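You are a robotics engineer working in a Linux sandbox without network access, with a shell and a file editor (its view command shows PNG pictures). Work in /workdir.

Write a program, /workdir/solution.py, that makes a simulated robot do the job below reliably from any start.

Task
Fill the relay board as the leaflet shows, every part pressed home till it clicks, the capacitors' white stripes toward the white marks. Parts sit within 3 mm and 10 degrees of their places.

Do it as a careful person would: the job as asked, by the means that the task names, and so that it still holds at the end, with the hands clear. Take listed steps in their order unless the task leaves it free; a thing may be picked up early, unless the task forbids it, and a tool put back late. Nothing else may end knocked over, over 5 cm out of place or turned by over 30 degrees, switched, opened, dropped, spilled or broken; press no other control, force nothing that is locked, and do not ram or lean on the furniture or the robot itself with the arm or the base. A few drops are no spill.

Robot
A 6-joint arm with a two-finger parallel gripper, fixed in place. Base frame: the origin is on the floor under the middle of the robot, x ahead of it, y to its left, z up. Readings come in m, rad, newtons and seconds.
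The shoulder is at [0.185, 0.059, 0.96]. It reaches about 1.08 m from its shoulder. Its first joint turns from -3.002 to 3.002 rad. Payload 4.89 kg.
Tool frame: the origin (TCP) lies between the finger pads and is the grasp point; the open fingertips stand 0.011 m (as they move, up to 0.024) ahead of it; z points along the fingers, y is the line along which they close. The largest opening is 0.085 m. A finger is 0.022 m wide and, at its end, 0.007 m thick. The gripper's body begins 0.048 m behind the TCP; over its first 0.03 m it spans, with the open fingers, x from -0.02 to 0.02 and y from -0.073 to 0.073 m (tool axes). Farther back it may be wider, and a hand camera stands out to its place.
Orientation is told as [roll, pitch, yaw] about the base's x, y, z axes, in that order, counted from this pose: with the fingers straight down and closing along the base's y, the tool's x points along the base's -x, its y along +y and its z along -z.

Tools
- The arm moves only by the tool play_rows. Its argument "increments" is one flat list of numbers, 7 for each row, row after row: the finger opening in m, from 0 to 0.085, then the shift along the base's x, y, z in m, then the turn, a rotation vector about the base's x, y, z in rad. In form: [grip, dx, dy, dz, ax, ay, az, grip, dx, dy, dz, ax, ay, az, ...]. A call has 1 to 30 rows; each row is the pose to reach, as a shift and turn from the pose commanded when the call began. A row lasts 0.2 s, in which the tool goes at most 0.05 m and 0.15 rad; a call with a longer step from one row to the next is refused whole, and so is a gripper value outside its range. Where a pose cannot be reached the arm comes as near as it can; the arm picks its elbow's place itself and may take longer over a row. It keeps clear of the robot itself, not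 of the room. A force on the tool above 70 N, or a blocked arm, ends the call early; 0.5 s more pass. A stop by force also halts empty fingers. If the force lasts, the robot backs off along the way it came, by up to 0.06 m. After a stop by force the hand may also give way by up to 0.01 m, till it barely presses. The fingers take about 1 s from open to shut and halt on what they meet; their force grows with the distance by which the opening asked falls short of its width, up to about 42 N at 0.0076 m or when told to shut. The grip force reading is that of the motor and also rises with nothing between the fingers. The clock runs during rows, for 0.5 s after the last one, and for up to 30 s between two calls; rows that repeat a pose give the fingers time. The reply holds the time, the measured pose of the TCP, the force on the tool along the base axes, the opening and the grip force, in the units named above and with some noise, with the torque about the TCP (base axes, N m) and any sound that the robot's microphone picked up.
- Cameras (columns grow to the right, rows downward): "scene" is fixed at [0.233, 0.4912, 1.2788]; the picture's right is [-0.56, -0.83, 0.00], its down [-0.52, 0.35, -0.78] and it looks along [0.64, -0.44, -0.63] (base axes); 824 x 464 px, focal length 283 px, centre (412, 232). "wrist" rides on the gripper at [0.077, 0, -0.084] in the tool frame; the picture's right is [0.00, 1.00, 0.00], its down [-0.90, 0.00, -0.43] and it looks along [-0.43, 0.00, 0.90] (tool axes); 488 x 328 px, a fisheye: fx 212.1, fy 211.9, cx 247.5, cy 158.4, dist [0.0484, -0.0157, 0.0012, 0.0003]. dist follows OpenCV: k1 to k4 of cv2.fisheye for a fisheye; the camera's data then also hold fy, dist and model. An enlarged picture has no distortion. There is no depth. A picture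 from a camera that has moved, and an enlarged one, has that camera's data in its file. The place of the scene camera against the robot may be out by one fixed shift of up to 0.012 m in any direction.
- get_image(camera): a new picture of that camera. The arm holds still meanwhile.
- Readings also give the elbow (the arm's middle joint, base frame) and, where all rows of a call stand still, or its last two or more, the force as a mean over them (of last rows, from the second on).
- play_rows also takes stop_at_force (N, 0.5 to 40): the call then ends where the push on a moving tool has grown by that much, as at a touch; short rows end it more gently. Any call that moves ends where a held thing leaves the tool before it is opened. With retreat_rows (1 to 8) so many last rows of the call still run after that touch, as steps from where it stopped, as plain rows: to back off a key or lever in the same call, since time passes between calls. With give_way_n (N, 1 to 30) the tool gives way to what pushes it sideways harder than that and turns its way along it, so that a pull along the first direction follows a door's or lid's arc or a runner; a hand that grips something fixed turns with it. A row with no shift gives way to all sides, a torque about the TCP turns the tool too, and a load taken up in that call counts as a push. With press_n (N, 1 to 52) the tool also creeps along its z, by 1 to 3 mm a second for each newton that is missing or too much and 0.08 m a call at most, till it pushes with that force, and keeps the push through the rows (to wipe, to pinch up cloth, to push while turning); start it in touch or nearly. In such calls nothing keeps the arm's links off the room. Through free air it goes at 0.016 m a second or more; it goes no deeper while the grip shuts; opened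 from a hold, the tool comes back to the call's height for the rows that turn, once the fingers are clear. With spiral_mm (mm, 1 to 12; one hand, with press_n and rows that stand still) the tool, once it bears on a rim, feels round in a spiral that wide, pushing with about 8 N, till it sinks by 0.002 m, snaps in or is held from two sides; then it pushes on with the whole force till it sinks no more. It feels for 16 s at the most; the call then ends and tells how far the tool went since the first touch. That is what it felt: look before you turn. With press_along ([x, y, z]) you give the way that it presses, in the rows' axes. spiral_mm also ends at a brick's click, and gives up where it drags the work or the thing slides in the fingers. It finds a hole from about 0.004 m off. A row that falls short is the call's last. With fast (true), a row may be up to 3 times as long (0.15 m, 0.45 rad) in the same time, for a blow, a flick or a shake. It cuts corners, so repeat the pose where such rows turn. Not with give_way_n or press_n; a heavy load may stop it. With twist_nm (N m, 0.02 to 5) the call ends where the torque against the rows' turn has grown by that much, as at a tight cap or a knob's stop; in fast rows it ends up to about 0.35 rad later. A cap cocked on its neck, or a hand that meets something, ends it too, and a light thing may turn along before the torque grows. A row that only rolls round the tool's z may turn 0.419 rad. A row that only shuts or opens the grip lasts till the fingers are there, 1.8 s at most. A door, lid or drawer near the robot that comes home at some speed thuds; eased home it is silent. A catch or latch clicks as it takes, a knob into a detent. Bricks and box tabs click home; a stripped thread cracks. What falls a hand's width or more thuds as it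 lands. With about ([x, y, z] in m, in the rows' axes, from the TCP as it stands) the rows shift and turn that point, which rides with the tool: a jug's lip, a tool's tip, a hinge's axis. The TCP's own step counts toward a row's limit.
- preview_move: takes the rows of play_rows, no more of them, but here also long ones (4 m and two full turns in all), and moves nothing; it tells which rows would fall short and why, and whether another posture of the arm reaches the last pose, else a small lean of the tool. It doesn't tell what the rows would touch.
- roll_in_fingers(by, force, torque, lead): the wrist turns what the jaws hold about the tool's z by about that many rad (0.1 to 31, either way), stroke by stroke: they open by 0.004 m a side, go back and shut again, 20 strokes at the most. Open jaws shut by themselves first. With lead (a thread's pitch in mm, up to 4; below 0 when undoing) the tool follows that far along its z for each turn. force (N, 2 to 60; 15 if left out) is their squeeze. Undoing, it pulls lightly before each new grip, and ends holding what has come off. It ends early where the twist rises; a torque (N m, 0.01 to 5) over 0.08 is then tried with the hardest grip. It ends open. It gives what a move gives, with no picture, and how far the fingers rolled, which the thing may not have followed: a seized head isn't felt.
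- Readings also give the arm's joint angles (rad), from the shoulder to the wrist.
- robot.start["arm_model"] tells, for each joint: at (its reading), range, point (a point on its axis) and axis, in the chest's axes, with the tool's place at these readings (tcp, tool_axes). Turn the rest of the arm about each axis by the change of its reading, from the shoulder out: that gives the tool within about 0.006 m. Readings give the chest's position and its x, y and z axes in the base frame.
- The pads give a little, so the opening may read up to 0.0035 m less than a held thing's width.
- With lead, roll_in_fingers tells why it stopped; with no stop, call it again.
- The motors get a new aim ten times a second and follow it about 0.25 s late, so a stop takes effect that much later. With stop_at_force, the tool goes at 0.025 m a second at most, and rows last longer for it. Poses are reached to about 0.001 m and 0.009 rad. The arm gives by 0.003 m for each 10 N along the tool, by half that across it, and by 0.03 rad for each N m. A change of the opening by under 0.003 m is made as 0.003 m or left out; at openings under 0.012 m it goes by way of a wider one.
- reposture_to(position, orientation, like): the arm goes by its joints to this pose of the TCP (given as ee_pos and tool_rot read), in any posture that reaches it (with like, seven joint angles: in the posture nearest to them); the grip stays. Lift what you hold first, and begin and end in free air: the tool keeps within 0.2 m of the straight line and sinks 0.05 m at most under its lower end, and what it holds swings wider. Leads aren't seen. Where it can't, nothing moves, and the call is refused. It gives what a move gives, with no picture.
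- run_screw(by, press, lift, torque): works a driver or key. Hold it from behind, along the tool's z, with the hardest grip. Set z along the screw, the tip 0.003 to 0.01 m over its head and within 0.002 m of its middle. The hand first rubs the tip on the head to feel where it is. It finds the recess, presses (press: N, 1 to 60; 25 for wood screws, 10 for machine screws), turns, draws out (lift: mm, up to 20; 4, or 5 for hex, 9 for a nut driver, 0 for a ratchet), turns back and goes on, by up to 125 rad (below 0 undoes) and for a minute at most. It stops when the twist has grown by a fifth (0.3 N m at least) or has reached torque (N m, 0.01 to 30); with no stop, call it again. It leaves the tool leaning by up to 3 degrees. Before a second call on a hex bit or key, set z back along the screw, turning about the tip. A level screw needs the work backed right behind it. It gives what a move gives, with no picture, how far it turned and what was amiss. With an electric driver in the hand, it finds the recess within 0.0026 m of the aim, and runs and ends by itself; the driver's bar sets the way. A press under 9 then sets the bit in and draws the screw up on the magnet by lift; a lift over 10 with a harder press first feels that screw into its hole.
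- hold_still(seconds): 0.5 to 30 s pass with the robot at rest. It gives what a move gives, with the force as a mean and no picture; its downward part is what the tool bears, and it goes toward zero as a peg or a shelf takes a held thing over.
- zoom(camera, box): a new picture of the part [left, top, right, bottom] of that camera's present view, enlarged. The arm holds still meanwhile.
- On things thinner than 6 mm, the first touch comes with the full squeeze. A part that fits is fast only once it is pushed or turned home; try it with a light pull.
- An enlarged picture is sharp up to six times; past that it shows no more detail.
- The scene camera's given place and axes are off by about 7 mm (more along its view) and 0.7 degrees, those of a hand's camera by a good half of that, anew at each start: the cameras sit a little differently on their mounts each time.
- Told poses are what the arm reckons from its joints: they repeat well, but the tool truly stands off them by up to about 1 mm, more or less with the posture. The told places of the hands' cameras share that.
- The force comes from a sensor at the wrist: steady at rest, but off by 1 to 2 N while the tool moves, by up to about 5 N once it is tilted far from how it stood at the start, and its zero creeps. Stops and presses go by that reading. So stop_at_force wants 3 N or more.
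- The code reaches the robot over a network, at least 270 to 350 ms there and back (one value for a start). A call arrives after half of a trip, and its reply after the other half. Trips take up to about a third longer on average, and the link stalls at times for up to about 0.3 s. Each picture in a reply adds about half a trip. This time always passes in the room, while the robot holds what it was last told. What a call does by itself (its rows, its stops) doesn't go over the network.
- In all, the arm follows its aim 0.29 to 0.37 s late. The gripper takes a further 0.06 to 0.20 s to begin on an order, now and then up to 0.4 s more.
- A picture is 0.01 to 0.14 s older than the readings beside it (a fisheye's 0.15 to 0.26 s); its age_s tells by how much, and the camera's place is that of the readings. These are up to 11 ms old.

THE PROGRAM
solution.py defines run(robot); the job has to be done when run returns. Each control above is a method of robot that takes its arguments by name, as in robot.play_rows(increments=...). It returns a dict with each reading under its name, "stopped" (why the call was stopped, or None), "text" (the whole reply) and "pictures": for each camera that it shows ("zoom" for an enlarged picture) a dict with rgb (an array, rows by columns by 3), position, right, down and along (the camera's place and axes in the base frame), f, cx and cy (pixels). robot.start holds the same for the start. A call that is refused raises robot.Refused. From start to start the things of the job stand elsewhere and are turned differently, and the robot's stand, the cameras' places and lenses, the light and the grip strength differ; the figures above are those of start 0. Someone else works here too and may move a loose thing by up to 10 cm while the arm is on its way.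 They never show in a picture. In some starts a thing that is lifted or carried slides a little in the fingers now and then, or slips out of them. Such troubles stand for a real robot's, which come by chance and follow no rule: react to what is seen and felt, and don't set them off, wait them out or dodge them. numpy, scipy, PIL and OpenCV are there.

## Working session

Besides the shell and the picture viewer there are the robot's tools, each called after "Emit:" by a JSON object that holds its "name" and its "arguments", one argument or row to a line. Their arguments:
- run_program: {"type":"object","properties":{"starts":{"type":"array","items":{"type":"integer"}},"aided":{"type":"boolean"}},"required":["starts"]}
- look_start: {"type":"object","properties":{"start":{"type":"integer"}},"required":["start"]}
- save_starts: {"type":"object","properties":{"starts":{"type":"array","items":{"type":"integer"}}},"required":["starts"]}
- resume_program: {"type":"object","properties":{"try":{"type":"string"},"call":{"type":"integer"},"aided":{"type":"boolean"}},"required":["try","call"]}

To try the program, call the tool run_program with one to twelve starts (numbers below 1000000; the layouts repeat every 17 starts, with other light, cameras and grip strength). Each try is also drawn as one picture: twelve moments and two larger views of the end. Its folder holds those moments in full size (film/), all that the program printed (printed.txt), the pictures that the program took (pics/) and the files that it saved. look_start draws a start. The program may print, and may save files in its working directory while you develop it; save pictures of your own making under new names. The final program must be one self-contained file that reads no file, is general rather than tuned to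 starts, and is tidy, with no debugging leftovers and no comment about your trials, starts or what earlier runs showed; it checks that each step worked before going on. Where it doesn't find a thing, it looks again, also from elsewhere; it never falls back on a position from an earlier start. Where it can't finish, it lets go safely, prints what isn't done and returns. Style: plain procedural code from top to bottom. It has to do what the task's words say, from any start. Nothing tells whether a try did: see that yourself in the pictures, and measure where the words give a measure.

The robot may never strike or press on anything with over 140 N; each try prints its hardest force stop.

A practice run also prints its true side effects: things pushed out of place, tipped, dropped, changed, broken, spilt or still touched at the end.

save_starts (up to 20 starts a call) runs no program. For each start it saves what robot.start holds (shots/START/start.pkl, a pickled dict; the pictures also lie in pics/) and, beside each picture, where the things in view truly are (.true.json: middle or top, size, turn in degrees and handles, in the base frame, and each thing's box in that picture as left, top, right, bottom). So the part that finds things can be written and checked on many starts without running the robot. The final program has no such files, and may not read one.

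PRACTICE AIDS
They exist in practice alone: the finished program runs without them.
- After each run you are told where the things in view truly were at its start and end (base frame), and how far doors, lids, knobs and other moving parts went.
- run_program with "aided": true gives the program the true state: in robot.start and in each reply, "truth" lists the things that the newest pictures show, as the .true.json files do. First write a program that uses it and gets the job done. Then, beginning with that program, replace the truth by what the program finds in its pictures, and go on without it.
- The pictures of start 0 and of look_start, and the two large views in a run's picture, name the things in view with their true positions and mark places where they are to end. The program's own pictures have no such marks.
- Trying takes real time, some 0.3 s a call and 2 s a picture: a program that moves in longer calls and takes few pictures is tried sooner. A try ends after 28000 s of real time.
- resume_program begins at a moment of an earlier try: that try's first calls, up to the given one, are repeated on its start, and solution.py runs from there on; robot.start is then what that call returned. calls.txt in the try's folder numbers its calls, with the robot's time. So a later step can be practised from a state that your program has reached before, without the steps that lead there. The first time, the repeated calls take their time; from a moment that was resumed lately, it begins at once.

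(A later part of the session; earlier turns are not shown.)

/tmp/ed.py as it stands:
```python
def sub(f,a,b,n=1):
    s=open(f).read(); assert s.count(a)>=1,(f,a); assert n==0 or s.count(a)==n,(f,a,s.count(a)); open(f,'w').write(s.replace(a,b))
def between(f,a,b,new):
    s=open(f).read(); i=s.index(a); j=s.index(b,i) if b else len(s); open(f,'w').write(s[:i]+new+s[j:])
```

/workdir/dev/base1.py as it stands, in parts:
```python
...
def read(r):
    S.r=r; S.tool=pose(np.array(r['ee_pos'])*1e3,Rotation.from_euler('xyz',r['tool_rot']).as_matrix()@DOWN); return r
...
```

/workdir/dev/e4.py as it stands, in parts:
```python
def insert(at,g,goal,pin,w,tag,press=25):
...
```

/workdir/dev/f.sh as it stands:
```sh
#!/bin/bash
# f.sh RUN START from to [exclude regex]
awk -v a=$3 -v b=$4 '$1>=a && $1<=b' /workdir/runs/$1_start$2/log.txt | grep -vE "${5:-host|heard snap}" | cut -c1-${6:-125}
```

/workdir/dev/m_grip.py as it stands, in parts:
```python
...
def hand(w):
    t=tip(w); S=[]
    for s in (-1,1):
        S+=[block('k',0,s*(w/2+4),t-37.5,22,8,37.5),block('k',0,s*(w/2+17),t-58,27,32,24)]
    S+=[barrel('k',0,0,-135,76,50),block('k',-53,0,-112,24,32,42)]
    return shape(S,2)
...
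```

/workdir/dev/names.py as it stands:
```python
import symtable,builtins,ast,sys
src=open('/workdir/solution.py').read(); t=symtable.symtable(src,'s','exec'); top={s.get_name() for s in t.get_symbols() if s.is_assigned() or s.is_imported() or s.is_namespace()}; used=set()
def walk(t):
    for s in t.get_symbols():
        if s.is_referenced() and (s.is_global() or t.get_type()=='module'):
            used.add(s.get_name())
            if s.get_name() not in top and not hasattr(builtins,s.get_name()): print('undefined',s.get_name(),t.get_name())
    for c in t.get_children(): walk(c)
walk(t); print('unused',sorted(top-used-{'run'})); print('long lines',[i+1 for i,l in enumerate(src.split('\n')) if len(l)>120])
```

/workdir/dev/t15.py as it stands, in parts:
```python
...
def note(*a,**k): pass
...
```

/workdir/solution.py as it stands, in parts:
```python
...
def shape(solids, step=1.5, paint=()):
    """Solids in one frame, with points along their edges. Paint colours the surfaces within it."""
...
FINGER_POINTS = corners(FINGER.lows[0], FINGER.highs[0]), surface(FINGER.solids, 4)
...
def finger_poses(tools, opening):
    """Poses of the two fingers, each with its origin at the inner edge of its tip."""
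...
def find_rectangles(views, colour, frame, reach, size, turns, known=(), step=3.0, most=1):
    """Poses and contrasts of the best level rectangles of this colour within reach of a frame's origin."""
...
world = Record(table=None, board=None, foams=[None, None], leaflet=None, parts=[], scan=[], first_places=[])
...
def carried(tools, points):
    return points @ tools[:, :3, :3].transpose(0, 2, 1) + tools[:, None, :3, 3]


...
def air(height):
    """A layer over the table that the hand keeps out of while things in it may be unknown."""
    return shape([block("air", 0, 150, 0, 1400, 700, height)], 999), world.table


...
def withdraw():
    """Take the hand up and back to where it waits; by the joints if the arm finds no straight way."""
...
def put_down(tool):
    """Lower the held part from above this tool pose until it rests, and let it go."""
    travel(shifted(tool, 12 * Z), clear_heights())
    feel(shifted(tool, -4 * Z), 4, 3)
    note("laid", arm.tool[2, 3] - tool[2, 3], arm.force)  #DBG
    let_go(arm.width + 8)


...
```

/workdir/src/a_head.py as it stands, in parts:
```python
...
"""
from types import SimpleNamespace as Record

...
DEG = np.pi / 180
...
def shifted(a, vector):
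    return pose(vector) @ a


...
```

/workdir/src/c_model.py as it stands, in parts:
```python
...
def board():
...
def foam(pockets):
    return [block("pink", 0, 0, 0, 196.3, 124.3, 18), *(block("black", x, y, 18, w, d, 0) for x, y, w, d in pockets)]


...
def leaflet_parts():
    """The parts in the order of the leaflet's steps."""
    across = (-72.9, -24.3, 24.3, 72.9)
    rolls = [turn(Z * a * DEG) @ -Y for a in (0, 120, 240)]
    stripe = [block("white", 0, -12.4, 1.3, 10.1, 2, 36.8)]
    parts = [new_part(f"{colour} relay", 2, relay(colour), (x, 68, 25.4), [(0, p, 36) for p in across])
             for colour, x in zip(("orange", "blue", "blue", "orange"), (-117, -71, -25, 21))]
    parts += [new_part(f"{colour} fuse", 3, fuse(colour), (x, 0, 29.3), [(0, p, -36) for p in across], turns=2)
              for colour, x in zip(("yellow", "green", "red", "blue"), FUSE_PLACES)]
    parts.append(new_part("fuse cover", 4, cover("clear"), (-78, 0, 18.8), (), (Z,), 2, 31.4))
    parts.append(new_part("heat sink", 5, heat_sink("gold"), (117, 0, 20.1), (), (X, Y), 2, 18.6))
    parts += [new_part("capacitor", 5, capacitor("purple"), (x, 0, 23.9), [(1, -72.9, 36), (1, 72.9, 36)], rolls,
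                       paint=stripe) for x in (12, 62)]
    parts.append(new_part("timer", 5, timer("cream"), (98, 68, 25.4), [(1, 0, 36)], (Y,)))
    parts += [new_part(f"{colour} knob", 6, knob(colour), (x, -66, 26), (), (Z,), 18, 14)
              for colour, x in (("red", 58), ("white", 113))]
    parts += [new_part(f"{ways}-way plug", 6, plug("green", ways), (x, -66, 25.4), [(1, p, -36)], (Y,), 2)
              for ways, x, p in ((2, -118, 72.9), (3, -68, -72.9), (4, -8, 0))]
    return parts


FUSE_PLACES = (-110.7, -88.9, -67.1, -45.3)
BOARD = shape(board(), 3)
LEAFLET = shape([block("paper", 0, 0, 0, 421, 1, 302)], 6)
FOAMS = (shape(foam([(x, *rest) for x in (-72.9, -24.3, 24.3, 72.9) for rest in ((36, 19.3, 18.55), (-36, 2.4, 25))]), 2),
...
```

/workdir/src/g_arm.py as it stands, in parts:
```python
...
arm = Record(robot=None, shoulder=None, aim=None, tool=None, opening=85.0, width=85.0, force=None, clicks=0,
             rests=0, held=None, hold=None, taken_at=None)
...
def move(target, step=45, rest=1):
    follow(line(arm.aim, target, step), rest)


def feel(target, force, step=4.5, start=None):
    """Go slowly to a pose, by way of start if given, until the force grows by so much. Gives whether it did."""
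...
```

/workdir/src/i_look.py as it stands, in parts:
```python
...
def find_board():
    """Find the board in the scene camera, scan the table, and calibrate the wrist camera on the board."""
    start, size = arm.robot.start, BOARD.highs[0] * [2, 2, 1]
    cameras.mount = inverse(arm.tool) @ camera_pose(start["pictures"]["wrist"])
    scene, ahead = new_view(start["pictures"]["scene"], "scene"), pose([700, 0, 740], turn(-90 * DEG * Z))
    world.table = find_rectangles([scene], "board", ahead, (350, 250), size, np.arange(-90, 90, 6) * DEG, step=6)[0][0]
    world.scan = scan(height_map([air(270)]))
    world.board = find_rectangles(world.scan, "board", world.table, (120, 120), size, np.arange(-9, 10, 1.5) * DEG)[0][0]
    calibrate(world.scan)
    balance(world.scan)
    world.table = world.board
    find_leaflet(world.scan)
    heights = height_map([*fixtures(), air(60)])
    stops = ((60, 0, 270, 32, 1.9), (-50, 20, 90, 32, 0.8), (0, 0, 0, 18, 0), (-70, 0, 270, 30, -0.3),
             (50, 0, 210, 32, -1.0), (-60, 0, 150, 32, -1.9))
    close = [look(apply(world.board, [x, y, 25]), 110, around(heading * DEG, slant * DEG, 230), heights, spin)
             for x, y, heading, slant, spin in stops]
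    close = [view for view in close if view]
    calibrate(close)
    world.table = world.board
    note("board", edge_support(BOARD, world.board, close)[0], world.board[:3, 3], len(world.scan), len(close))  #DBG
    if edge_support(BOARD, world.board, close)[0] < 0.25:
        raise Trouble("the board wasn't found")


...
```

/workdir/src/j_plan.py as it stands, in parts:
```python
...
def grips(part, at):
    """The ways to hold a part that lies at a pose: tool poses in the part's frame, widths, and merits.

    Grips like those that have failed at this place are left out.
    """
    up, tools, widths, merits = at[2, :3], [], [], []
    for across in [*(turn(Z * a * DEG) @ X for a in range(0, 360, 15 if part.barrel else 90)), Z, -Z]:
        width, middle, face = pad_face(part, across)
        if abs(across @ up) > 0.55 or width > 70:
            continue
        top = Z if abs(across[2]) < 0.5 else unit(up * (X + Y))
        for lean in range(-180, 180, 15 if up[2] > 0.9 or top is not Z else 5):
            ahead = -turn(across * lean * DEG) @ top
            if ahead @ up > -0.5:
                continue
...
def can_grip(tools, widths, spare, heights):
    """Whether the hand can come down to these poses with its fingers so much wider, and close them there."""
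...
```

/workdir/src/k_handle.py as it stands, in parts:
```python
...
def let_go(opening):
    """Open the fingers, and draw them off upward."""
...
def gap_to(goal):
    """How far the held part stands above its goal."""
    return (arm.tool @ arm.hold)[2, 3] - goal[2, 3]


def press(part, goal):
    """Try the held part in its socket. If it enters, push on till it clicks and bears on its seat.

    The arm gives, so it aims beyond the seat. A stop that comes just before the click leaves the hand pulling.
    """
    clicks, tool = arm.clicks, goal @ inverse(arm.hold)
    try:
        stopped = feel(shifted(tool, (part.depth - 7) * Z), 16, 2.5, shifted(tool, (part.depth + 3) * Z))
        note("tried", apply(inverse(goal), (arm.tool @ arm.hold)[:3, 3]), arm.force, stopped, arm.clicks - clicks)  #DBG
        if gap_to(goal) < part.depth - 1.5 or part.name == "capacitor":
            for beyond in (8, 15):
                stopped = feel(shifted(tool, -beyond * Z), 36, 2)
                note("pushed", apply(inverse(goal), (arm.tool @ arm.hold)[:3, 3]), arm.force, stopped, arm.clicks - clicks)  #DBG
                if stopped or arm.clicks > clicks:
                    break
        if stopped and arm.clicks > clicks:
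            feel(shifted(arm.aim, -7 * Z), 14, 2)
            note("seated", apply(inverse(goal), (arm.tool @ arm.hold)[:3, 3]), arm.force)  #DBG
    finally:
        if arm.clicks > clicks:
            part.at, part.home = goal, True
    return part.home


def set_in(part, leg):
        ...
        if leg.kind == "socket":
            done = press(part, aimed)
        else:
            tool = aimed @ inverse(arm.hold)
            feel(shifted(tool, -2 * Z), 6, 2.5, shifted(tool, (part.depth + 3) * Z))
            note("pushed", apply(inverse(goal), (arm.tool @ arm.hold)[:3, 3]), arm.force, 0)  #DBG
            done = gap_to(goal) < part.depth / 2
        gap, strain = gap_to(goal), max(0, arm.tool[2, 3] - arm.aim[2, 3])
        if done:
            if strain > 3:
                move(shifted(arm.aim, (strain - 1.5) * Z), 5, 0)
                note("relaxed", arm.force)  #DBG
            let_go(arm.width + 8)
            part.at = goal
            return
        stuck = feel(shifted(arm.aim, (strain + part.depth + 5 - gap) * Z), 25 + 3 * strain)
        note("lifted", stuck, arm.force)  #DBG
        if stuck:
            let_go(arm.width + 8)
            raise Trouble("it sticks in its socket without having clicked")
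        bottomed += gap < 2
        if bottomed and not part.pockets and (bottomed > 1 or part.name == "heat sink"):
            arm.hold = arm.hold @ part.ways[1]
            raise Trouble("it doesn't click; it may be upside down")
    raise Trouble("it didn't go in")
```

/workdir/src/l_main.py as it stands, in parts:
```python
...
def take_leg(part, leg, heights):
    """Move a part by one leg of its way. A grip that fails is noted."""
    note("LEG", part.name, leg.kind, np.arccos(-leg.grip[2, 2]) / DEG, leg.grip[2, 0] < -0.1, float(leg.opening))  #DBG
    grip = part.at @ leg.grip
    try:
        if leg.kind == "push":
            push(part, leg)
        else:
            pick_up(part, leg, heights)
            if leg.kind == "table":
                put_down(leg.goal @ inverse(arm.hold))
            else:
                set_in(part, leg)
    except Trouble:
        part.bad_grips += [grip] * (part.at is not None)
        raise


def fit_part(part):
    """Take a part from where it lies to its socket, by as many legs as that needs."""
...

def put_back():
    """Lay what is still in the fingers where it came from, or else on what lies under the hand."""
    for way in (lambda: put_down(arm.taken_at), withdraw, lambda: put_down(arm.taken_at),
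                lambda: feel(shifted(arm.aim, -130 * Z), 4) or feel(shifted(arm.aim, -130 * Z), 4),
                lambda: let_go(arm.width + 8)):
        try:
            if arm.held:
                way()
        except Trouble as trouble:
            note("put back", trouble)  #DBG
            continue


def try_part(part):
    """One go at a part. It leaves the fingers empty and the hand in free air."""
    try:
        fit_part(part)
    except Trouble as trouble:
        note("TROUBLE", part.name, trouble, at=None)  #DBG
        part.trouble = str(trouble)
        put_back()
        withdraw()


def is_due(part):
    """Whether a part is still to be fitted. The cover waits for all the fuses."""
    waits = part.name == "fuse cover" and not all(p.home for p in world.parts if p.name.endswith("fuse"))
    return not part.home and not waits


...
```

```bash
cd /workdir; dev/f.sh 019 13 155 300 | cut -c1-150; dev/f.sh 019 6 318 345 | cut -c1-150; ls runs/019_start13; for s in 6 26 7 8 11 13; do grep -A8 "LEG heat sink socket" runs/019_start$s/log.txt | grep -E "pushed|LEG" | cut -c1-100; done
```

```text
156 hold [0.64] [-0.07 -0.25 0.07 0.04 -0.49 -0.02]
158 tried [0.28 -0.29 4.87] [-0.90 1.10 11.90] False 0
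159 pushed [0.32 -0.25 0.01] [-3.40 3.30 23.60] False 1
160 relaxed [0.20 1.20 7.30]
166 examine yellow fuse 2 1.28 0.44 0.80
166 LEG yellow fuse socket 50.00 True 41.00
168 before grip 0.88 [0.04 0.18 0.14 0.03 0.00 0.01]
170 gripped 29.00 29.30 [0.00 -1.60 -0.90] [0.15 0.51 -0.57 -0.06 0.01 0.06]
173 hold [0.14 0.31 0.32] [-2.43 -0.03 3.19 0.01 0.10 -0.00]
175 tried [0.79 0.01 5.05] [1.20 0.20 0.70] False 0
176 pushed [0.47 0.41 -0.74] [-3.10 2.40 21.70] False 0
177 pushed [0.51 0.36 -0.68] [-8.10 3.80 41.90] False 0
178 TROUBLE yellow fuse a move was refused (66.37893307021807 is not a number from 0.5 to 40)
181 laid 9.60 [0.20 -1.90 -1.70]
188 examine yellow fuse 2 1.36 0.58 0.80
188 LEG yellow fuse table 90.00 False 41.00
191 before grip 0.86 [-0.07 -0.23 0.32 0.00 -0.00 -0.13]
193 gripped 29.00 29.30 [-0.60 -0.40 0.10] [0.05 -0.03 -0.04 -0.47 -0.04 -0.05]
193 way out [5.66 5.66 0.00]
197 laid 0.44 [0.10 0.20 0.70]
204 examine yellow fuse 2 1.43 0.61 0.77
204 LEG yellow fuse socket 50.00 False 41.00
207 before grip 0.78 [0.32 -0.13 -0.04 0.10 -0.01 0.12]
209 gripped 29.00 29.30 [0.30 -0.20 0.60] [-0.74 -0.24 0.50 0.17 -0.32 0.05]
212 hold [0.71] [0.14 -0.10 -0.05 0.01 0.13 0.02]
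214 tried [0.31 0.02 6.63] [-0.90 -2.30 3.30] False 0
215 pushed [0.56 -0.17 0.05] [-4.60 -4.00 19.50] False 1
216 relaxed [0.50 -1.20 4.90]
222 examine green fuse 2 1.40 0.64 0.74
222 LEG green fuse socket 50.00 False 41.00
226 before grip 0.83 [0.29 -0.06 -0.16 0.03 0.44 -0.03]
228 gripped 29.00 29.30 [-0.20 -1.50 -0.70] [-0.04 0.02 -0.64 0.22 0.13 0.02]
231 hold [0.71] [0.08 -0.20 -0.02 0.02 -0.10 0.01]
233 tried [-0.47 0.03 6.34] [1.20 0.80 5.70] False 0
234 pushed [-0.09 0.27 0.02] [-3.80 1.70 24.00] False 1
235 relaxed [-0.30 1.50 7.50]
242 examine red fuse 2 1.63 0.57 0.82
242 LEG red fuse table 90.00 False 44.90
244 before grip 0.83 [0.10 0.21 -0.04 0.03 -0.10 -0.01]
246 gripped 32.90 32.80 [-0.40 0.30 0.30] [-0.41 -0.35 -0.52 -0.10 -0.10 -0.18]
248 laid -0.01 [0.00 0.50 0.80]
255 examine red fuse 2 1.60 0.65 0.78
255 LEG red fuse socket 50.00 False 41.00
258 before grip 0.82 [0.23 0.00 -0.14 0.00 0.39 -0.04]
260 gripped 29.00 29.30 [-0.20 -1.20 -1.10] [0.04 -0.12 -0.04 0.16 0.13 -0.15]
261 stopped stopped in row 30: the held thing left the tool; the commanded pose is now the measured one
261 TROUBLE red fuse it slipped out of the fingers
268 suspect red fuse 0.84 [-53.56 5.53 21.98]
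272 examine red fuse 2 1.28 0.31 0.73
272 LEG red fuse table 145.00 False 15.00
274 before grip 0.86 [0.15 -0.19 0.31 0.09 0.01 -0.07]
276 gripped 9.00 9.00 [0.00 -0.30 0.10] [-0.56 0.18 0.06 -0.19 -0.07 -0.04]
278 laid 1.31 [0.80 -0.30 2.30]
284 examine red fuse 2 1.18 0.39 0.75
284 LEG red fuse pocket 50.00 False 21.00
286 before grip 0.91 [-0.16 0.06 0.07 -0.08 -0.07 -0.07]
288 gripped 9.00 9.40 [-0.30 -1.10 -0.60] [-0.42 0.19 -0.23 0.08 0.08 0.13]
291 hold [0.34 0.56] [0.51 2.50 -0.03 -0.14 0.05 -0.00]
293 pushed [0.14 -0.59 11.78] [0.10 -0.40 1.00] 0
294 lifted False [0.20 -0.90 -0.70]
296 hold [0.58 0.63] [0.04 -3.26 0.08 -0.45 0.02 -0.01]
298 pushed [0.10 0.41 0.14] [0.50 -0.80 0.80] 0
300 LEG red fuse socket 0.00 False 41.00
319 examine fuse cover 2 1.01 0.24 0.62
319 LEG fuse cover table 45.00 True 85.00
321 before grip 0.61 [0.08 0.10 -0.27 -0.01 0.01 -0.32]
323 gripped 40.90 46.00 [-0.10 -0.60 4.30] [-1.88 0.32 -1.94 -0.06 -0.50 0.08]
325 TROUBLE fuse cover the fingers didn't close on it
332 examine fuse cover 2 0.85 0.24 0.57
334 examine fuse cover 3 0.70 0.17 0.52
334 LEG fuse cover table 30.00 False 61.12
336 before grip 0.76 [0.22 -0.04 -0.18 0.05 -0.01 -0.09]
338 gripped 40.90 42.60 [0.60 0.20 3.30] [0.31 0.02 -1.22 -0.05 0.02 -0.21]
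341 laid 0.02 [1.60 0.70 1.40]
calls.txt
film
film.png
log.pkl
log.txt
pics
printed.txt
solution.py
378 LEG heat sink socket 50.00 False 37.00
389 pushed [-0.04 -0.05 0.24] [-5.90 4.50 26.90] False 1
273 LEG heat sink socket 50.00 False 37.00
284 pushed [-0.38 0.09 0.12] [-4.20 0.90 26.20] False 1
228 LEG heat sink socket 50.00 False 37.00
237 pushed [-0.28 -0.21 0.58] [-2.40 3.60 28.10] False 1
272 LEG heat sink socket 50.00 False 37.00
283 pushed [0.21 -0.22 0.34] [-2.50 6.40 23.50] False 1
239 LEG heat sink socket 50.00 False 37.00
250 pushed [-0.22 0.35 0.42] [-5.60 8.50 25.40] False 1
371 LEG heat sink socket 50.00 False 37.00
383 pushed [-0.08 -0.14 0.35] [-3.10 4.20 25.40] False 1
```

```bash
cd /workdir; cat > /tmp/e.py <<'EOF'
exec(open('dev/ed.py').read())
sub('src/k_handle.py', """                if stopped or arm.clicks > clicks:
                    break
""", """                if stopped or arm.clicks > clicks or gap_to(goal) < 1 and arm.force[2] > 20:
                    break
""")
between('src/k_handle.py', "        if done:\n            if strain > 3:", "        note(\"lifted\"", """        if strain > 3:
            move(shifted(arm.aim, (strain - 1.5) * Z), 5, 0)
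            note("relaxed", arm.force)  #DBG
        if done:
            let_go(arm.width + 8)
            part.at = goal
            return
        stuck = feel(shifted(arm.aim, (part.depth + 7 - max(gap, 0)) * Z), 30)
""")
sub('src/l_main.py', """        part.bad_grips += [grip] * (part.at is not None)
        raise
""", """        part.bad_grips += [grip] * (part.at is not None)
        raise
    part.bad_grips = []
""")
EOF
python3 /tmp/e.py; cat dev/ed.py; sed -n '/^def set_in/,$p' src/k_handle.py; python3 dev/names.py
```

```text
def sub(f,a,b,n=1):
    s=open(f).read(); assert s.count(a)>=1,(f,a); assert n==0 or s.count(a)==n,(f,a,s.count(a)); open(f,'w').write(s.replace(a,b))
def between(f,a,b,new):
    s=open(f).read(); i=s.index(a); j=s.index(b,i) if b else len(s); open(f,'w').write(s[:i]+new+s[j:])
def set_in(part, leg):
    """Push the held part into its socket till it clicks, or into a pocket of the foam, and let it go."""
    bottomed = 0
    for attempt, aside in enumerate((0, 0, 0.9, -0.9)):
        goal = line_up(part, leg, 0.02 if attempt else 0.1)
        aimed = shifted(goal, aside * np.cross((goal @ inverse(arm.hold))[:3, 1], Z))
        if leg.kind == "socket":
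            done = press(part, aimed)
        else:
            tool = aimed @ inverse(arm.hold)
            feel(shifted(tool, -2 * Z), 6, 2.5, shifted(tool, (part.depth + 3) * Z))
            note("pushed", apply(inverse(goal), (arm.tool @ arm.hold)[:3, 3]), arm.force, 0)  #DBG
            done = gap_to(goal) < part.depth / 2
        gap, strain = gap_to(goal), max(0, arm.tool[2, 3] - arm.aim[2, 3])
        if strain > 3:
            move(shifted(arm.aim, (strain - 1.5) * Z), 5, 0)
            note("relaxed", arm.force)  #DBG
        if done:
            let_go(arm.width + 8)
            part.at = goal
            return
        stuck = feel(shifted(arm.aim, (part.depth + 7 - max(gap, 0)) * Z), 30)
        note("lifted", stuck, arm.force)  #DBG
        if stuck:
            let_go(arm.width + 8)
            raise Trouble("it sticks in its socket without having clicked")
        bottomed += gap < 2
        if bottomed and not part.pockets and (bottomed > 1 or part.name == "heat sink"):
            arm.hold = arm.hold @ part.ways[1]
            raise Trouble("it doesn't click; it may be upside down")
    raise Trouble("it didn't go in")


unused []
long lines [327, 1238, 1267, 1485, 1583, 1793, 1964, 1967, 1969, 1970, 1971, 1976, 1987, 1994]
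```

```bash
cd /workdir; cat dev/build.sh dev/names.py; grep -n -E '^.{121,}$' src/*.py | grep -v '#DBG' | cut -c1-190; cat src/b_shape.py src/d_edge.py src/e_colour.py
```

```text
#!/bin/bash
# build.sh dbg | final
cd /workdir
if [ "$1" = final ]; then cat src/*.py | grep -v '#DBG' > solution.py; else cat src/*.py dev/dbg.py $2 > solution.py; fi
python3 -m py_compile solution.py && rm -rf __pycache__ && wc -l solution.py
import symtable,builtins,ast,sys
src=open('/workdir/solution.py').read(); t=symtable.symtable(src,'s','exec'); top={s.get_name() for s in t.get_symbols() if s.is_assigned() or s.is_imported() or s.is_namespace()}; used=set()
def walk(t):
    for s in t.get_symbols():
        if s.is_referenced() and (s.is_global() or t.get_type()=='module'):
            used.add(s.get_name())
            if s.get_name() not in top and not hasattr(builtins,s.get_name()): print('undefined',s.get_name(),t.get_name())
    for c in t.get_children(): walk(c)
walk(t); print('unused',sorted(top-used-{'run'})); print('long lines',[i+1 for i,l in enumerate(src.split('\n')) if len(l)>120])
src/c_model.py:110:FOAMS = (shape(foam([(x, *rest) for x in (-72.9, -24.3, 24.3, 72.9) for rest in ((36, 19.3, 18.55), (-36, 2.4, 25))]), 2),
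src/i_look.py:135:    world.board = find_rectangles(world.scan, "board", world.table, (120, 120), size, np.arange(-9, 10, 1.5) * DEG)[0][0]
src/i_look.py:164:    spot = find_rectangles(views, "board", world.board, (120, 120), BOARD.highs[0] * [2, 2, 1], span(-0.6, 0.6, 0.03))[0][0]
src/j_plan.py:141:    tips = np.concatenate([carried(f, FINGER_POINTS[0]) for f in finger_poses(level @ choices.tools, choices.widths)], 1)
src/j_plan.py:239:            good = [can_grip(shifted(part.at, s) @ choices.tools, choices.widths, 12, heights) for s in shifts[[-1, -4]]]
# ---------------------------------------------------------------- shapes

def block(colour, x, y, z, width, depth, height, rounding=0.0):
    """A box centred on x, y that rises from z. One without thickness is a printed mark."""
    low = np.array([x - width / 2, y - depth / 2, z], float)
    return Record(colour=colour, low=low, high=low + [width, depth, height], rounding=rounding, barrel=False)


def barrel(colour, x, y, z, diameter, height, rounding=0.0):
    solid = block(colour, x, y, z, diameter, diameter, height, rounding)
    solid.barrel = True
    return solid


def block_edges(solid, step):
    """Rows of point, tangent, the two face normals, rounding and side for the edges of a box."""
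    rows, axes = [], np.eye(3)
    low, high = solid.low + solid.rounding, solid.high - solid.rounding
    flat = high - low < 1e-6
    for i in np.flatnonzero(high - low > 1.9):
        j, k = (i + 1) % 3, (i + 2) % 3
        for sj in (-1, 1):
            for sk in (-1, 1):
                first, second = sj * axes[j], sk * axes[k]
                if flat[j] or flat[k]:
                    first = second = first if flat[j] else second
                    if first @ (low + high + Z) < 0:
                        continue
                for along in span(low[i] + 0.3, high[i] - 0.3, step):
                    point = np.zeros(3)
                    point[[i, j, k]] = along, (high if sj > 0 else low)[j], (high if sk > 0 else low)[k]
                    rows.append([*point, *axes[i], *first, *second, solid.rounding, 0])
    return rows


def barrel_edges(solid, step):
    """The same for the rims and the two side outlines of a cylinder."""
    rows, middle, radius = [], (solid.low + solid.high) / 2, (solid.high[0] - solid.low[0]) / 2
    flat = solid.high[2] == solid.low[2]
    for z, face, rounding in ((solid.low[2], -Z, 0), (solid.high[2] - solid.rounding, Z, solid.rounding))[int(flat):]:
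        for a in span(0, 2 * np.pi, step / radius):
            out = np.array([np.cos(a), np.sin(a), 0])
            point = np.r_[middle[:2], z] + out * (radius - rounding)
            rows.append([*point, *np.cross(Z, out), *(face if flat else out), *face, rounding, 0])
    if not flat:
        for z in span(solid.low[2] + 1, solid.high[2] - 1 - solid.rounding, step):
            rows += [[*middle[:2], z, *Z, *Z, *Z, radius, side] for side in (-1, 1)]
    return rows


def shape(solids, step=1.5, paint=()):
    """Solids in one frame, with points along their edges. Paint colours the surfaces within it."""
    rows = [np.reshape((barrel_edges if s.barrel else block_edges)(s, step), (-1, 14)) for s in solids]
    owner = np.concatenate([np.full(len(r), i) for i, r in enumerate(rows)])
    low, high = np.array([s.low for s in solids]), np.array([s.high for s in solids])
    size = high.max(0) - low.min(0)
    return Record(solids=solids, paint=[*solids, *paint], edges=np.vstack(rows), owner=owner, lows=low, highs=high,
                  low=low.min(0), high=high.max(0), middle=low.min(0) + size / 2, radius=np.linalg.norm(size) / 2,
                  body=np.array([s.colour == solids[0].colour for s in solids])[owner],
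                  barrels=np.array([s.barrel for s in solids]))


def surface(solids, step):
    """Points spread over the surfaces of solids."""
    points = []
    for solid in solids:
        counts = np.ceil((solid.high - solid.low) / step).astype(int) + 1
        cube = np.stack(np.meshgrid(*(np.linspace(-1, 1, n) for n in counts)), -1).reshape(-1, 3)
        cube = cube[abs(cube).max(1) == 1]
        if solid.barrel:
            cube[:, :2] = unit(cube[:, :2]) * abs(cube[:, :2]).max(1, keepdims=True)
        points.append((solid.low + solid.high + cube * (solid.high - solid.low)) / 2)
    return np.vstack(points)


def cast(form, origins, rays, inset=0.0):
    """For each solid and ray, how far the ray runs before it enters; infinite where it misses."""
    origins, rays = (np.ascontiguousarray(a.T, np.float32) for a in np.broadcast_arrays(origins, rays + 1e-9))
    lows, highs = (a.astype(np.float32)[..., None] for a in (form.lows + inset, form.highs - inset))
    a, b = (lows - origins) / rays, (highs - origins) / rays
    enter, leave = np.minimum(a, b).max(1), np.maximum(a, b).min(1)
    for i in np.flatnonzero(form.barrels):
        offset, flat = origins[:2] - (lows[i, :2] + highs[i, :2]) / 2, rays[:2]
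        square = (flat ** 2).sum(0)
        middle = -(offset * flat).sum(0) / square
        room = ((highs[i, 0] - lows[i, 0]) / 2) ** 2 - ((offset + middle * flat) ** 2).sum(0)
        half = np.sqrt(np.maximum(room, 0) / square)
        enter[i] = np.maximum(enter[i], middle - half)
        leave[i] = np.where(room > 0, np.minimum(leave[i], middle + half), -1)
    return np.where((leave >= enter - 1e-6) & (leave > 0) & (highs >= lows).all(1), enter, np.inf)


def in_the_way(things, point, radius, views):
    """Those solids of the things that may hide some of the space round a point from the views."""
    result = []
    for form, at in things:
        start, *eyes = apply(inverse(at), [point, *(view.camera[:3, 3] for view in views)])
        near = (cast(form, start, np.array(eyes) - start, -radius) < 1).any(1)
        if near.any():
            result.append((Record(lows=form.lows[near], highs=form.highs[near], barrels=form.barrels[near]), at))
    return result


def hidden(points, eye, things):
    """Which of the points lie behind one of the things, each a shape with its pose."""
    result = np.zeros(len(points), bool)
    for form, at in things:
        result |= cast(form, (points - at[:3, 3]) @ at[:3, :3], (eye - points) @ at[:3, :3], 0.3).min(0) < 1
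    return result


def seen_edges(form, eye):
    """Edge points of a shape that face an eye in its own frame.

    Gives their numbers, places, tangents and outward directions, and which are outlines.
    """
    point, tangent, first, second = (form.edges[:, i:i + 3] for i in (0, 3, 6, 9))
    radius, side = form.edges[:, 12], form.edges[:, 13]
    sight = unit(eye - point)
    facing_first, facing_second = dot(first, sight) > 0.03, dot(second, sight) > 0.03
    across = unit(np.cross(tangent, sight))
    across *= np.where(side != 0, side, np.sign(dot(across, first + second)))[:, None]
    outline = (facing_first != facing_second) | (side != 0)
    outward = np.where(outline[:, None], across, unit(first + second))
    point = point + radius[:, None] * outward
    index = np.flatnonzero(facing_first | facing_second | (side != 0))
    start = point[index] + 0.05 * outward[index]
    blocked = cast(form, start, eye - start, 0.1) < 1
    blocked[form.owner[index], np.arange(len(index))] = False
    index = index[~blocked.any(0)]
    return index, point[index], tangent[index], outward[index], outline[index]


# ---------------------------------------------------------------- fitting shapes to pictures

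def project(view, points):
    """Pixel places (column, row) and depths of points in the base frame."""
    local = (points - view.camera[:3, 3]) @ view.camera[:3, :3]
    depth = np.maximum(local[..., 2], 1.0)
    return view.f * local[..., :2] / depth[..., None] + view.centre, depth


def inside(view, pixels, margin=2):
    return ((pixels > margin) & (pixels < np.array(view.rgb.shape[1::-1]) - 1 - margin)).all(-1)


def sample(image, pixels):
    flat = pixels.reshape(len(pixels), -1, 2).astype(np.float32)
    values = cv2.remap(image, flat, None, cv2.INTER_LINEAR, borderMode=cv2.BORDER_REPLICATE)
    return values.reshape(pixels.shape[:-1] + image.shape[2:])


def edge_strength(view, pixels, along, across, offsets):
    """Contrast across lines through the pixels, at the given offsets, whatever the brightness."""
    line = (pixels + offsets[:, None, None] * across).astype(np.float32)
    step = (2.5 * along).astype(np.float32)
    profile = sum(sample(view.smooth, line + k * step) for k in (-1, 0, 1))
    level = profile.mean(0)
    slope = np.gradient(profile, axis=0) / (level + level.mean(1, keepdims=True) + 60)
    grey = (slope[..., 0] + slope[..., 1] + slope[..., 2]) ** 2 / 9
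    power = 3 * (slope[..., 0] ** 2 + slope[..., 1] ** 2 + slope[..., 2] ** 2) - 8 * grey
    return np.sqrt(np.maximum(power, 0)).T * 2 / (offsets[1] - offsets[0])


def match_edges(form, at, view, reach, others=(), tinted=False):
    """Pair the visible edge points of a shape with picture edges no more than reach away.

    If tinted, the outline of the shape's body prefers edges where the body's colour ends.
    """
    eye = view.camera[:3, 3]
    index, local, tangent, outward, outline = seen_edges(form, apply(inverse(at), eye))
    world = apply(at, local)
    pixels, depth = project(view, world)
    keep = inside(view, pixels, 5) & ~hidden(world, eye, [*view.hand, *others])
    if keep.sum() < 3:
        return None
    index, local, tangent, outward, outline, world, pixels, depth = (
        a[keep] for a in (index, local, tangent, outward, outline, world, pixels, depth))
    along = unit(project(view, world + 0.1 * tangent @ at[:3, :3].T)[0] - pixels)
    across = along[:, ::-1] * [-1, 1]
    scale = depth / view.f
    limit = max(reach / np.median(scale), 1.6)
    offsets = np.linspace(-1, 1, 2 * int(min(limit, 11) + 2) + 1) * (limit + 1.5)
    strength = edge_strength(view, pixels, along, across, offsets)
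    left, middle, right = strength[:, :-2], strength[:, 1:-1], strength[:, 2:]
    merit = np.sqrt(middle) * np.exp(-0.7 * (offsets[1:-1] / limit) ** 2) * ((middle >= left) & (middle >= right))
    if tinted:
        out = np.sign(dot(project(view, world + outward @ at[:3, :3].T)[0] - pixels, across))[:, None]
        line = pixels[:, None] + offsets[None, 1:-1, None] * across[:, None]
        within, without = (sample(colour_map(view, form.solids[0].colour), line + (side * out * across)[:, None])
                           for side in (-2.5, 2.5))
        body = outline & form.body[index]
        merit[body] *= 0.3 + np.clip(within - without, 0, 1)[body]
    best = np.arange(len(index)), merit.argmax(1)
    left, middle, right = left[best], middle[best], right[best]
    fraction = np.clip(0.5 * (right - left) / np.maximum(2 * middle - left - right, 1e-6), -0.5, 0.5)
    error = (offsets[1:-1][best[1]] + fraction * (offsets[1] - offsets[0])) * scale
    clarity = np.where(merit[best] > 0, middle ** 2 / (middle ** 2 + 0.035 ** 2), 0)
    slant = dot(pixels - view.centre, across) / view.f
    normal = np.c_[across, -slant] @ view.camera[:3, :3].T
    soft = ~outline & (form.edges[index, 12] > 0)
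    return Record(index=index, local=local, world=world, pixels=pixels, normal=normal, error=error, scale=scale,
                  clarity=clarity, weight=clarity * np.where(soft, 0.2, 1.0), soft=soft)


def solve(rows, errors, weights, tolerance, stiffness, pull):
    """Robust least squares, with a spring of the given stiffness that pulls toward a prior."""
    step = np.zeros(rows.shape[1])
    for widen in (2.0, 1.3, 1.0, 1.0):
        w = weights / (1 + ((errors - rows @ step) / (tolerance * widen)) ** 2) ** 2
        step = np.linalg.solve((rows.T * w) @ rows + stiffness, (rows.T * w) @ errors + stiffness @ pull)
    return step


def refine(form, at, views, reaches, give, others=(), prior=None):
    """Slide a shape onto the picture edges. give is the 6 x 6 stiffness that holds it to the prior."""
    prior = at if prior is None else prior
    for reach in reaches:
        matches = [m for m in (match_edges(form, at, v, reach, others, reach > 2) for v in views) if m]
        if not matches:
            break
        normal = np.vstack([m.normal for m in matches]) @ at[:3, :3]
        local = np.vstack([m.local for m in matches])
        error, weight, scale = (np.concatenate([getattr(m, k) for m in matches]) for k in ("error", "weight", "scale"))
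        rows = np.c_[normal, np.cross(local, normal)]
        at = nudged(at, solve(rows, error, weight, np.maximum(0.5 * reach, 0.8 * scale), give,
                              twist_between(at, prior)))
    return at


# ---------------------------------------------------------------- colours

TABLE_TINT = np.array([1.22, 1.0, 0.76], np.float32)
TINTS = {  # hue and its spread in degrees, least and greatest saturation
    "blue": (111, 16, 0.10, 1), "purple": (75, 17, 0.10, 1), "board": (195, 9, 0.12, 1), "green": (212, 17, 0.13, 1),
    "yellow": (276, 11, 0.34, 1), "gold": (283, 11, 0.38, 1), "orange": (305, 13, 0.45, 1), "red": (328, 12, 0.38, 1),
    "pink": (332, 14, 0.09, 0.36), "table": (301, 12, 0.17, 0.42), "cream": (285, 50, -1, 0.17),
    "white": (0, 360, -1, 0.15), "paper": (0, 360, -1, 0.16), "clear": (295, 40, -1, 0.22)}
PALE = ["metal", "grey", "black", "board", "pink", "cream", "white", "clear"]
LIKE = {"green": ["board"], "red": ["pink"], "yellow": ["gold"], "gold": ["yellow"],
        "cream": PALE, "white": PALE, "paper": PALE, "clear": PALE + list(TINTS)}
cameras = Record(white={"wrist": np.ones(3, np.float32), "scene": np.ones(3, np.float32)}, mount=None)


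def ramp(value, width):
    return np.clip(0.5 + value / width, 0, 1)


def colour_map(view, colour):
    """For each pixel, from 0 to 1, how much it looks like this colour."""
    if "hue" not in view.maps:
        red, green, blue = np.moveaxis(view.smooth / cameras.white[view.source], 2, 0)
        level = np.maximum(np.maximum(red, green), blue) + 10
        size, hue = cv2.cartToPolar((red - green) * 0.707, (2 * blue - red - green) * 0.408, angleInDegrees=True)
        view.maps.update(hue=hue, saturation=size / level)
    if colour not in view.maps:
        hue, spread, least, most = TINTS[colour]
        saturation = view.maps["saturation"]
        off = abs((view.maps["hue"] - hue + 180) % 360 - 180) * (saturation > 0.07)
        view.maps[colour] = (ramp(spread - off, 8) * ramp(saturation - least, 0.1)
                             * ramp(most - saturation, 0.12)).astype(np.float32)
    return view.maps[colour]


def grid(frame, xs, ys, z):
    """Points in a level plane, by rows and columns, given in a frame that lies on the table."""
    return apply(frame, np.stack([*np.meshgrid(xs, ys), np.full((len(ys), len(xs)), z)], -1))


def shadow(view, things, colours=None, margin=3):
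    """Mask of the pixels that these things take up; with colours, only their solids of those colours."""
    mask = np.zeros(view.rgb.shape[:2], np.uint8)
    for form, at in things:
        for solid in form.solids:
            if colours is None or solid.colour in colours:
                pixels, depth = project(view, apply(at, corners(solid.low, solid.high)))
                if (depth > 20).sum() > 2:
                    hull = cv2.convexHull(pixels[depth > 20].clip(-9e3, 9e3).round().astype(np.int32))
                    cv2.fillConvexPoly(mask, hull, 1)
    return cv2.dilate(mask, np.ones((2 * margin + 1,) * 2, np.uint8))


def mark_changes(view, before, known):
    """Give a view the colour "changed" where it differs from an earlier one, other than by the known things."""
    square = before.point + corners([-150, -150, 0], [150, 150, 0])[::2][:4]
    warp = cv2.getPerspectiveTransform(*(project(v, square)[0].astype(np.float32) for v in (before, view)))
    earlier = cv2.warpPerspective(before.smooth, warp, view.rgb.shape[1::-1], borderMode=cv2.BORDER_REPLICATE)
    ratio = np.log((view.smooth + 12) / (earlier + 12))
    ratio -= np.median(ratio, (0, 1))
    change = np.ptp(ratio, axis=2) + np.maximum(ratio.mean(2), -0.3 * ratio.mean(2))
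    view.maps["changed"] = (ramp(change - 0.2, 0.2) * (1 - shadow(view, known))).astype(np.float32)


def from_above(views, colour, points, known=()):
    """How much each point of a grid has this colour in the views, and how many views show it."""
    total, count, most = np.zeros((3, *points.shape[:2]), np.float32)
    for view in views:
        pixels = project(view, points)[0]
        masked = shadow(view, view.hand) | shadow(view, known, [colour, "paper", *LIKE.get(colour, [])], 1)
        seen = inside(view, pixels) & (sample(masked, pixels) == 0)
        level = seen * sample(colour_map(view, colour), pixels)
        total, count, most = total + level, count + seen, np.maximum(most, level)
    return 0.7 * total / np.maximum(count, 1) + 0.3 * most, count


def rectangles(level, seen, step, width, depth, turns):
    """How much brighter than its rim a rectangle is about each cell, at the best of these turns."""
    half = int(np.hypot(width, depth) / 2 / step + 12 / step)
    x, y = np.meshgrid(*[np.arange(-half, half + 1) * step] * 2)
    scores = []
    for a in turns:
        out = np.maximum(abs(x * np.cos(a) + y * np.sin(a)) - width / 2, abs(y * np.cos(a) - x * np.sin(a)) - depth / 2)
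        means = []
        for region in ((out < 0) & (out > -25), (out > 2) & (out < 12)):
            kernel = (region / region.sum()).astype(np.float32)
            share = cv2.filter2D(seen.astype(np.float32), -1, kernel, borderType=cv2.BORDER_CONSTANT)
            total = cv2.filter2D(level * seen, -1, kernel, borderType=cv2.BORDER_CONSTANT)
            means.append((total / np.maximum(share, 0.05), share))
        scores.append((means[0][0] - means[1][0]) * np.minimum(1, 1.3 * means[0][1]) * (means[1][1] > 0.2))
    return np.max(scores, 0), np.asarray(turns)[np.argmax(scores, 0)]


def find_rectangles(views, colour, frame, reach, size, turns, known=(), step=3.0, most=1):
    """Poses and contrasts of the best level rectangles of this colour within reach of a frame's origin."""
    xs, ys = (np.arange(-r - size[0] * 0.7, r + size[0] * 0.7, step) for r in reach)
    level, count = from_above(views, colour, grid(frame, xs, ys, size[2]), known)
    score, turned = rectangles(level, count > 0, step, *size[:2], turns)
    score *= (abs(xs) < reach[0]) & (abs(ys) < reach[1])[:, None]
    found = []
    for _ in range(most):
        row, column = np.unravel_index(score.argmax(), score.shape)
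        found.append((frame @ pose([xs[column], ys[row], 0], turn(Z * turned[row, column])), score.max()))
        score[np.hypot(xs - xs[column], ys[:, None] - ys[row]) < 0.75 * size[1]] = -1
    return found
```

```bash
cd /workdir; cat > /tmp/e.py <<'EOF'
exec(open('dev/ed.py').read())
between('src/c_model.py', 'FOAMS = (', None, '''FOAMS = (shape(foam([(x, *rest) for x in POCKET_PLACES for rest in ((36, 19.3, 18.55), (-36, 2.4, 25))]), 2),
         shape(foam([(-72.9, 36, 12.9, 2.9), (0, 36, 40.9, 2.55), (72.9, 36, 12.9, 2.9),
                     (-72.9, -36, 21.6, 7.75), (0, -36, 29.3, 7.75), (72.9, -36, 14.1, 7.75)]), 2))


''')
sub('src/c_model.py', "    across = (-72.9, -24.3, 24.3, 72.9)\n", "")
sub('src/c_model.py', "for p in across", "for p in POCKET_PLACES", 2)
sub('src/c_model.py', "FUSE_PLACES = (-110.7, -88.9, -67.1, -45.3)\nBOARD = shape(board(), 3)\n", "FUSE_PLACES, POCKET_PLACES = (-110.7, -88.9, -67.1, -45.3), (-72.9, -24.3, 24.3, 72.9)\nBOARD, BOARD_SIZE = shape(board(), 3), (289.1, 199.2, 16.6)\n")
sub('src/i_look.py', "    start, size = arm.robot.start, BOARD.highs[0] * [2, 2, 1]\n", "    start = arm.robot.start\n")
sub('src/i_look.py', """    world.table = find_rectangles([scene], "board", ahead, (350, 250), size, np.arange(-90, 90, 6) * DEG, step=6)[0][0]
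""", """    turns = np.arange(-90, 90, 6) * DEG
    world.table = find_rectangles([scene], "board", ahead, (350, 250), BOARD_SIZE, turns, step=6)[0][0]
""")
sub('src/i_look.py', """    world.board = find_rectangles(world.scan, "board", world.table, (120, 120), size, np.arange(-9, 10, 1.5) * DEG)[0][0]
""", """    turns = np.arange(-9, 10, 1.5) * DEG
    world.board = find_rectangles(world.scan, "board", world.table, (120, 120), BOARD_SIZE, turns)[0][0]
""")
sub('src/i_look.py', "(120, 120), BOARD.highs[0] * [2, 2, 1], span", "(120, 120), BOARD_SIZE, span")
sub('src/j_plan.py', """    tips = np.concatenate([carried(f, FINGER_POINTS[0]) for f in finger_poses(level @ choices.tools, choices.widths)], 1)
""", """    fingers = finger_poses(level @ choices.tools, choices.widths)
    tips = np.concatenate([carried(finger, FINGER_POINTS[0]) for finger in fingers], 1)
""")
sub('src/j_plan.py', """            good = [can_grip(shifted(part.at, s) @ choices.tools, choices.widths, 12, heights) for s in shifts[[-1, -4]]]
""", """            good = [can_grip(shifted(part.at, shift) @ choices.tools, choices.widths, 12, heights)
                    for shift in shifts[[-1, -4]]]
""")
sub('src/j_plan.py', "    up, tools, widths, merits = at[2, :3], [], [], []\n", "    up, tools, widths, merits = at[2, :3], [np.zeros((0, 4, 4))], [[]], [[]]\n")
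between('src/l_main.py', 'def put_back():', 'def is_due', '''def put_back():
    """Lay what is still in the fingers where it came from, or else on what lies under the hand."""
    for from_afar in (False, True):
        with suppress(Trouble):
            if arm.held and from_afar:
                withdraw()
            if arm.held:
                put_down(arm.taken_at)
    with suppress(Trouble):
        if arm.held:
            for _ in range(3):
                if feel(shifted(arm.aim, -100 * Z), 4):
                    break
            let_go(arm.width + 8)


def try_part(part):
    """One go at a part. It leaves the fingers empty and the hand in free air."""
    try:
        fit_part(part)
    except (Trouble, ValueError) as trouble:
        note("TROUBLE", part.name, trouble, _tb.format_exc() * isinstance(trouble, ValueError), at=None)  #DBG
        part.trouble = str(trouble)
        put_back()
        withdraw()


''')
sub('src/a_head.py', "from types import", "from contextlib import suppress\nfrom types import")
EOF
python3 /tmp/e.py; dev/build.sh final; python3 dev/names.py; grep -n -E '^.{121,}$' solution.py | cut -c1-200
cat > /tmp/t.py <<'EOF'
import sys; sys.path.insert(0,'dev')
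from lib import *
import lib
print([n for n in dir(lib) if not n.startswith('_')][:5])
EOF
sed -n 1,60p dev/lib.py
```

```text
1934 solution.py
unused []
long lines []
import sys,glob,pickle,time,json; sys.path.insert(0,'/workdir/dev')
from mont import mont
for _f in sorted(glob.glob('/workdir/src/*.py')): exec(compile(open(_f).read(),_f,'exec'),globals())
np.set_printoptions(precision=2,suppress=True,linewidth=170)
def oldview(p,cal=np.zeros(6)):
    cam=pose(np.array(p['position'])*1e3,Rotation.from_matrix(np.array([p['right'],p['down'],p['along']]).T).as_matrix())
    tool=pose(np.array(p['ee_pos'])*1e3,Rotation.from_euler('xyz',p['tool_rot']).as_matrix()@np.diag([-1.,1,-1]))
    return Record(rgb=p['rgb'],smooth=cv2.GaussianBlur(p['rgb'].astype(np.float32),(0,0),0.8),told=cam,camera=nudged(cam,cal),f=p['f'],centre=np.array([p['cx'],p['cy']])-0.5,hand=[],tool=tool,opening=p['grip']*1e3,tag=p['tag'])
CAL0=np.array([-3.77,-0.16,4.88,-8.89e-3,8.14e-3,0.68e-3])
def draw(view,things,crop=None,size=None,gain=True):
    im=view.rgb.astype(np.float32); k=1; o=np.zeros(2)
    if crop is not None:
        c,d=project(view,np.array(crop[0],float)); h=crop[1]*view.f/d; k=size/(2*h); o=c-h
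        im=cv2.warpAffine(im,np.array([[k,0,-o[0]*k],[0,k,-o[1]*k]]),(size,size),flags=cv2.INTER_CUBIC)
    if gain: im=im*min(3,230/max(np.percentile(im,98),1))
    im=np.ascontiguousarray(np.clip(im,0,255).astype(np.uint8))
    for form,at in things:
        i,P,_,_,_=seen_edges(form,apply(inverse(at),view.camera[:3,3]))
        for u in (project(view,apply(at,P))[0]-o)*k: cv2.circle(im,(int(u[0]*16),int(u[1]*16)),12,(0,255,255),-1,cv2.LINE_AA,4)
    return im
def measure(make,x0,insts,reaches=(2,1.5,1,0.7,0.5,0.4,0.4),freeviews=0.1,fixpose=False,step=1.5):
    """insts: list of [pose,views]; fits dims + poses + small per-view camera corrections"""
    names=list(x0); x=np.array([x0[n] for n in names],float)
    for reach in reaches:
        form=shape(make(**dict(zip(names,x))),step); Fs=[]
        for j in range(len(x)):
            for e in (1e-4,-1e-4):
                y=x.copy(); y[j]+=e; g=shape(make(**dict(zip(names,y))),step)
                if len(g.edges)==len(form.edges): break
            Fs.append((g.edges-form.edges)/e)
        nv=sum(len(i[1]) for i in insts); n=len(x)+6*len(insts)+6*nv; R=[];E=[];W=[]; c=len(x)+6*len(insts); pull=np.zeros(n); cs=[]
        for ii,(at,views) in enumerate(insts):
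            for v in views:
                if not hasattr(v,'cam0'): v.cam0=v.camera.copy()
                pull[c:c+6]=twist_between(v.camera,v.cam0); cs.append((v,c))
                m=match_edges(form,at,v,reach)
                if m:
                    i,_,_,out,_=seen_edges(form,apply(inverse(at),v.camera[:3,3])); out=out[np.searchsorted(i,m.index)]
                    nl=m.normal@at[:3,:3]; r=np.zeros((len(nl),n))
                    for j,F in enumerate(Fs): r[:,j]=((F[m.index,:3]+F[m.index,12:13]*out)*nl).sum(1)
                    r[:,len(x)+6*ii:len(x)+6*ii+6]=np.c_[nl,np.cross(m.local,nl)]
                    nc=m.normal@v.camera[:3,:3]; pc=apply(inverse(v.camera),m.world)
                    r[:,c:c+6]=-np.c_[nc,np.cross(pc,nc)]
                    R.append(r);E.append(m.error);W.append(m.weight)
                c+=6
        R=np.vstack(R);E=np.concatenate(E);W=np.concatenate(W)
        K=np.diag(np.r_[np.full(len(x),0.3),np.tile([1e-2]*3+[1]*3,len(insts))*(1e9 if fixpose else 1),np.tile(np.r_[[1]*3,[2e5]*3]*(0.5/freeviews)**2,nv)])
        s=solve(R,E,W,0.5*reach,K,pull); x+=s[:len(x)]
        for ii in range(len(insts)): insts[ii][0]=nudged(insts[ii][0],s[len(x)+6*ii:len(x)+6*ii+6])
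        for v,c in cs: v.camera=nudged(v.camera,s[c:c+6])
    print(' '.join(f'{a}={b:.2f}' for a,b in zip(names,x)),'| med',np.median(abs(E[W>.3])).round(3))
    return dict(zip(names,x)),shape(make(**dict(zip(names,x))),step)
def mkview(p,err=np.eye(4),source='wrist'):
    v=oldview(p); v.camera=v.told@err; v.maps={}; v.source=source
    if source=='wrist': v.hand=[(shape(fingers(v.opening),99),v.tool)]
    return v
def startview(s):
    p=dict(pickle.load(open(f'/workdir/shots/{s}/start.pkl','rb'))['pictures']['scene'],ee_pos=[0,0,0],tool_rot=[0,0,0],grip=0,tag='scene'); return mkview(p,source='scene')
def tiles(s,tags=('tile','first')): return [mkview(p) for p in pickle.load(open(glob.glob(f'/workdir/runs/00[67]_start{s}/log.pkl')[0],'rb')) if p['tag'] in tags and p['rgb'].shape[0]==488]
def unslim(d,err):
```

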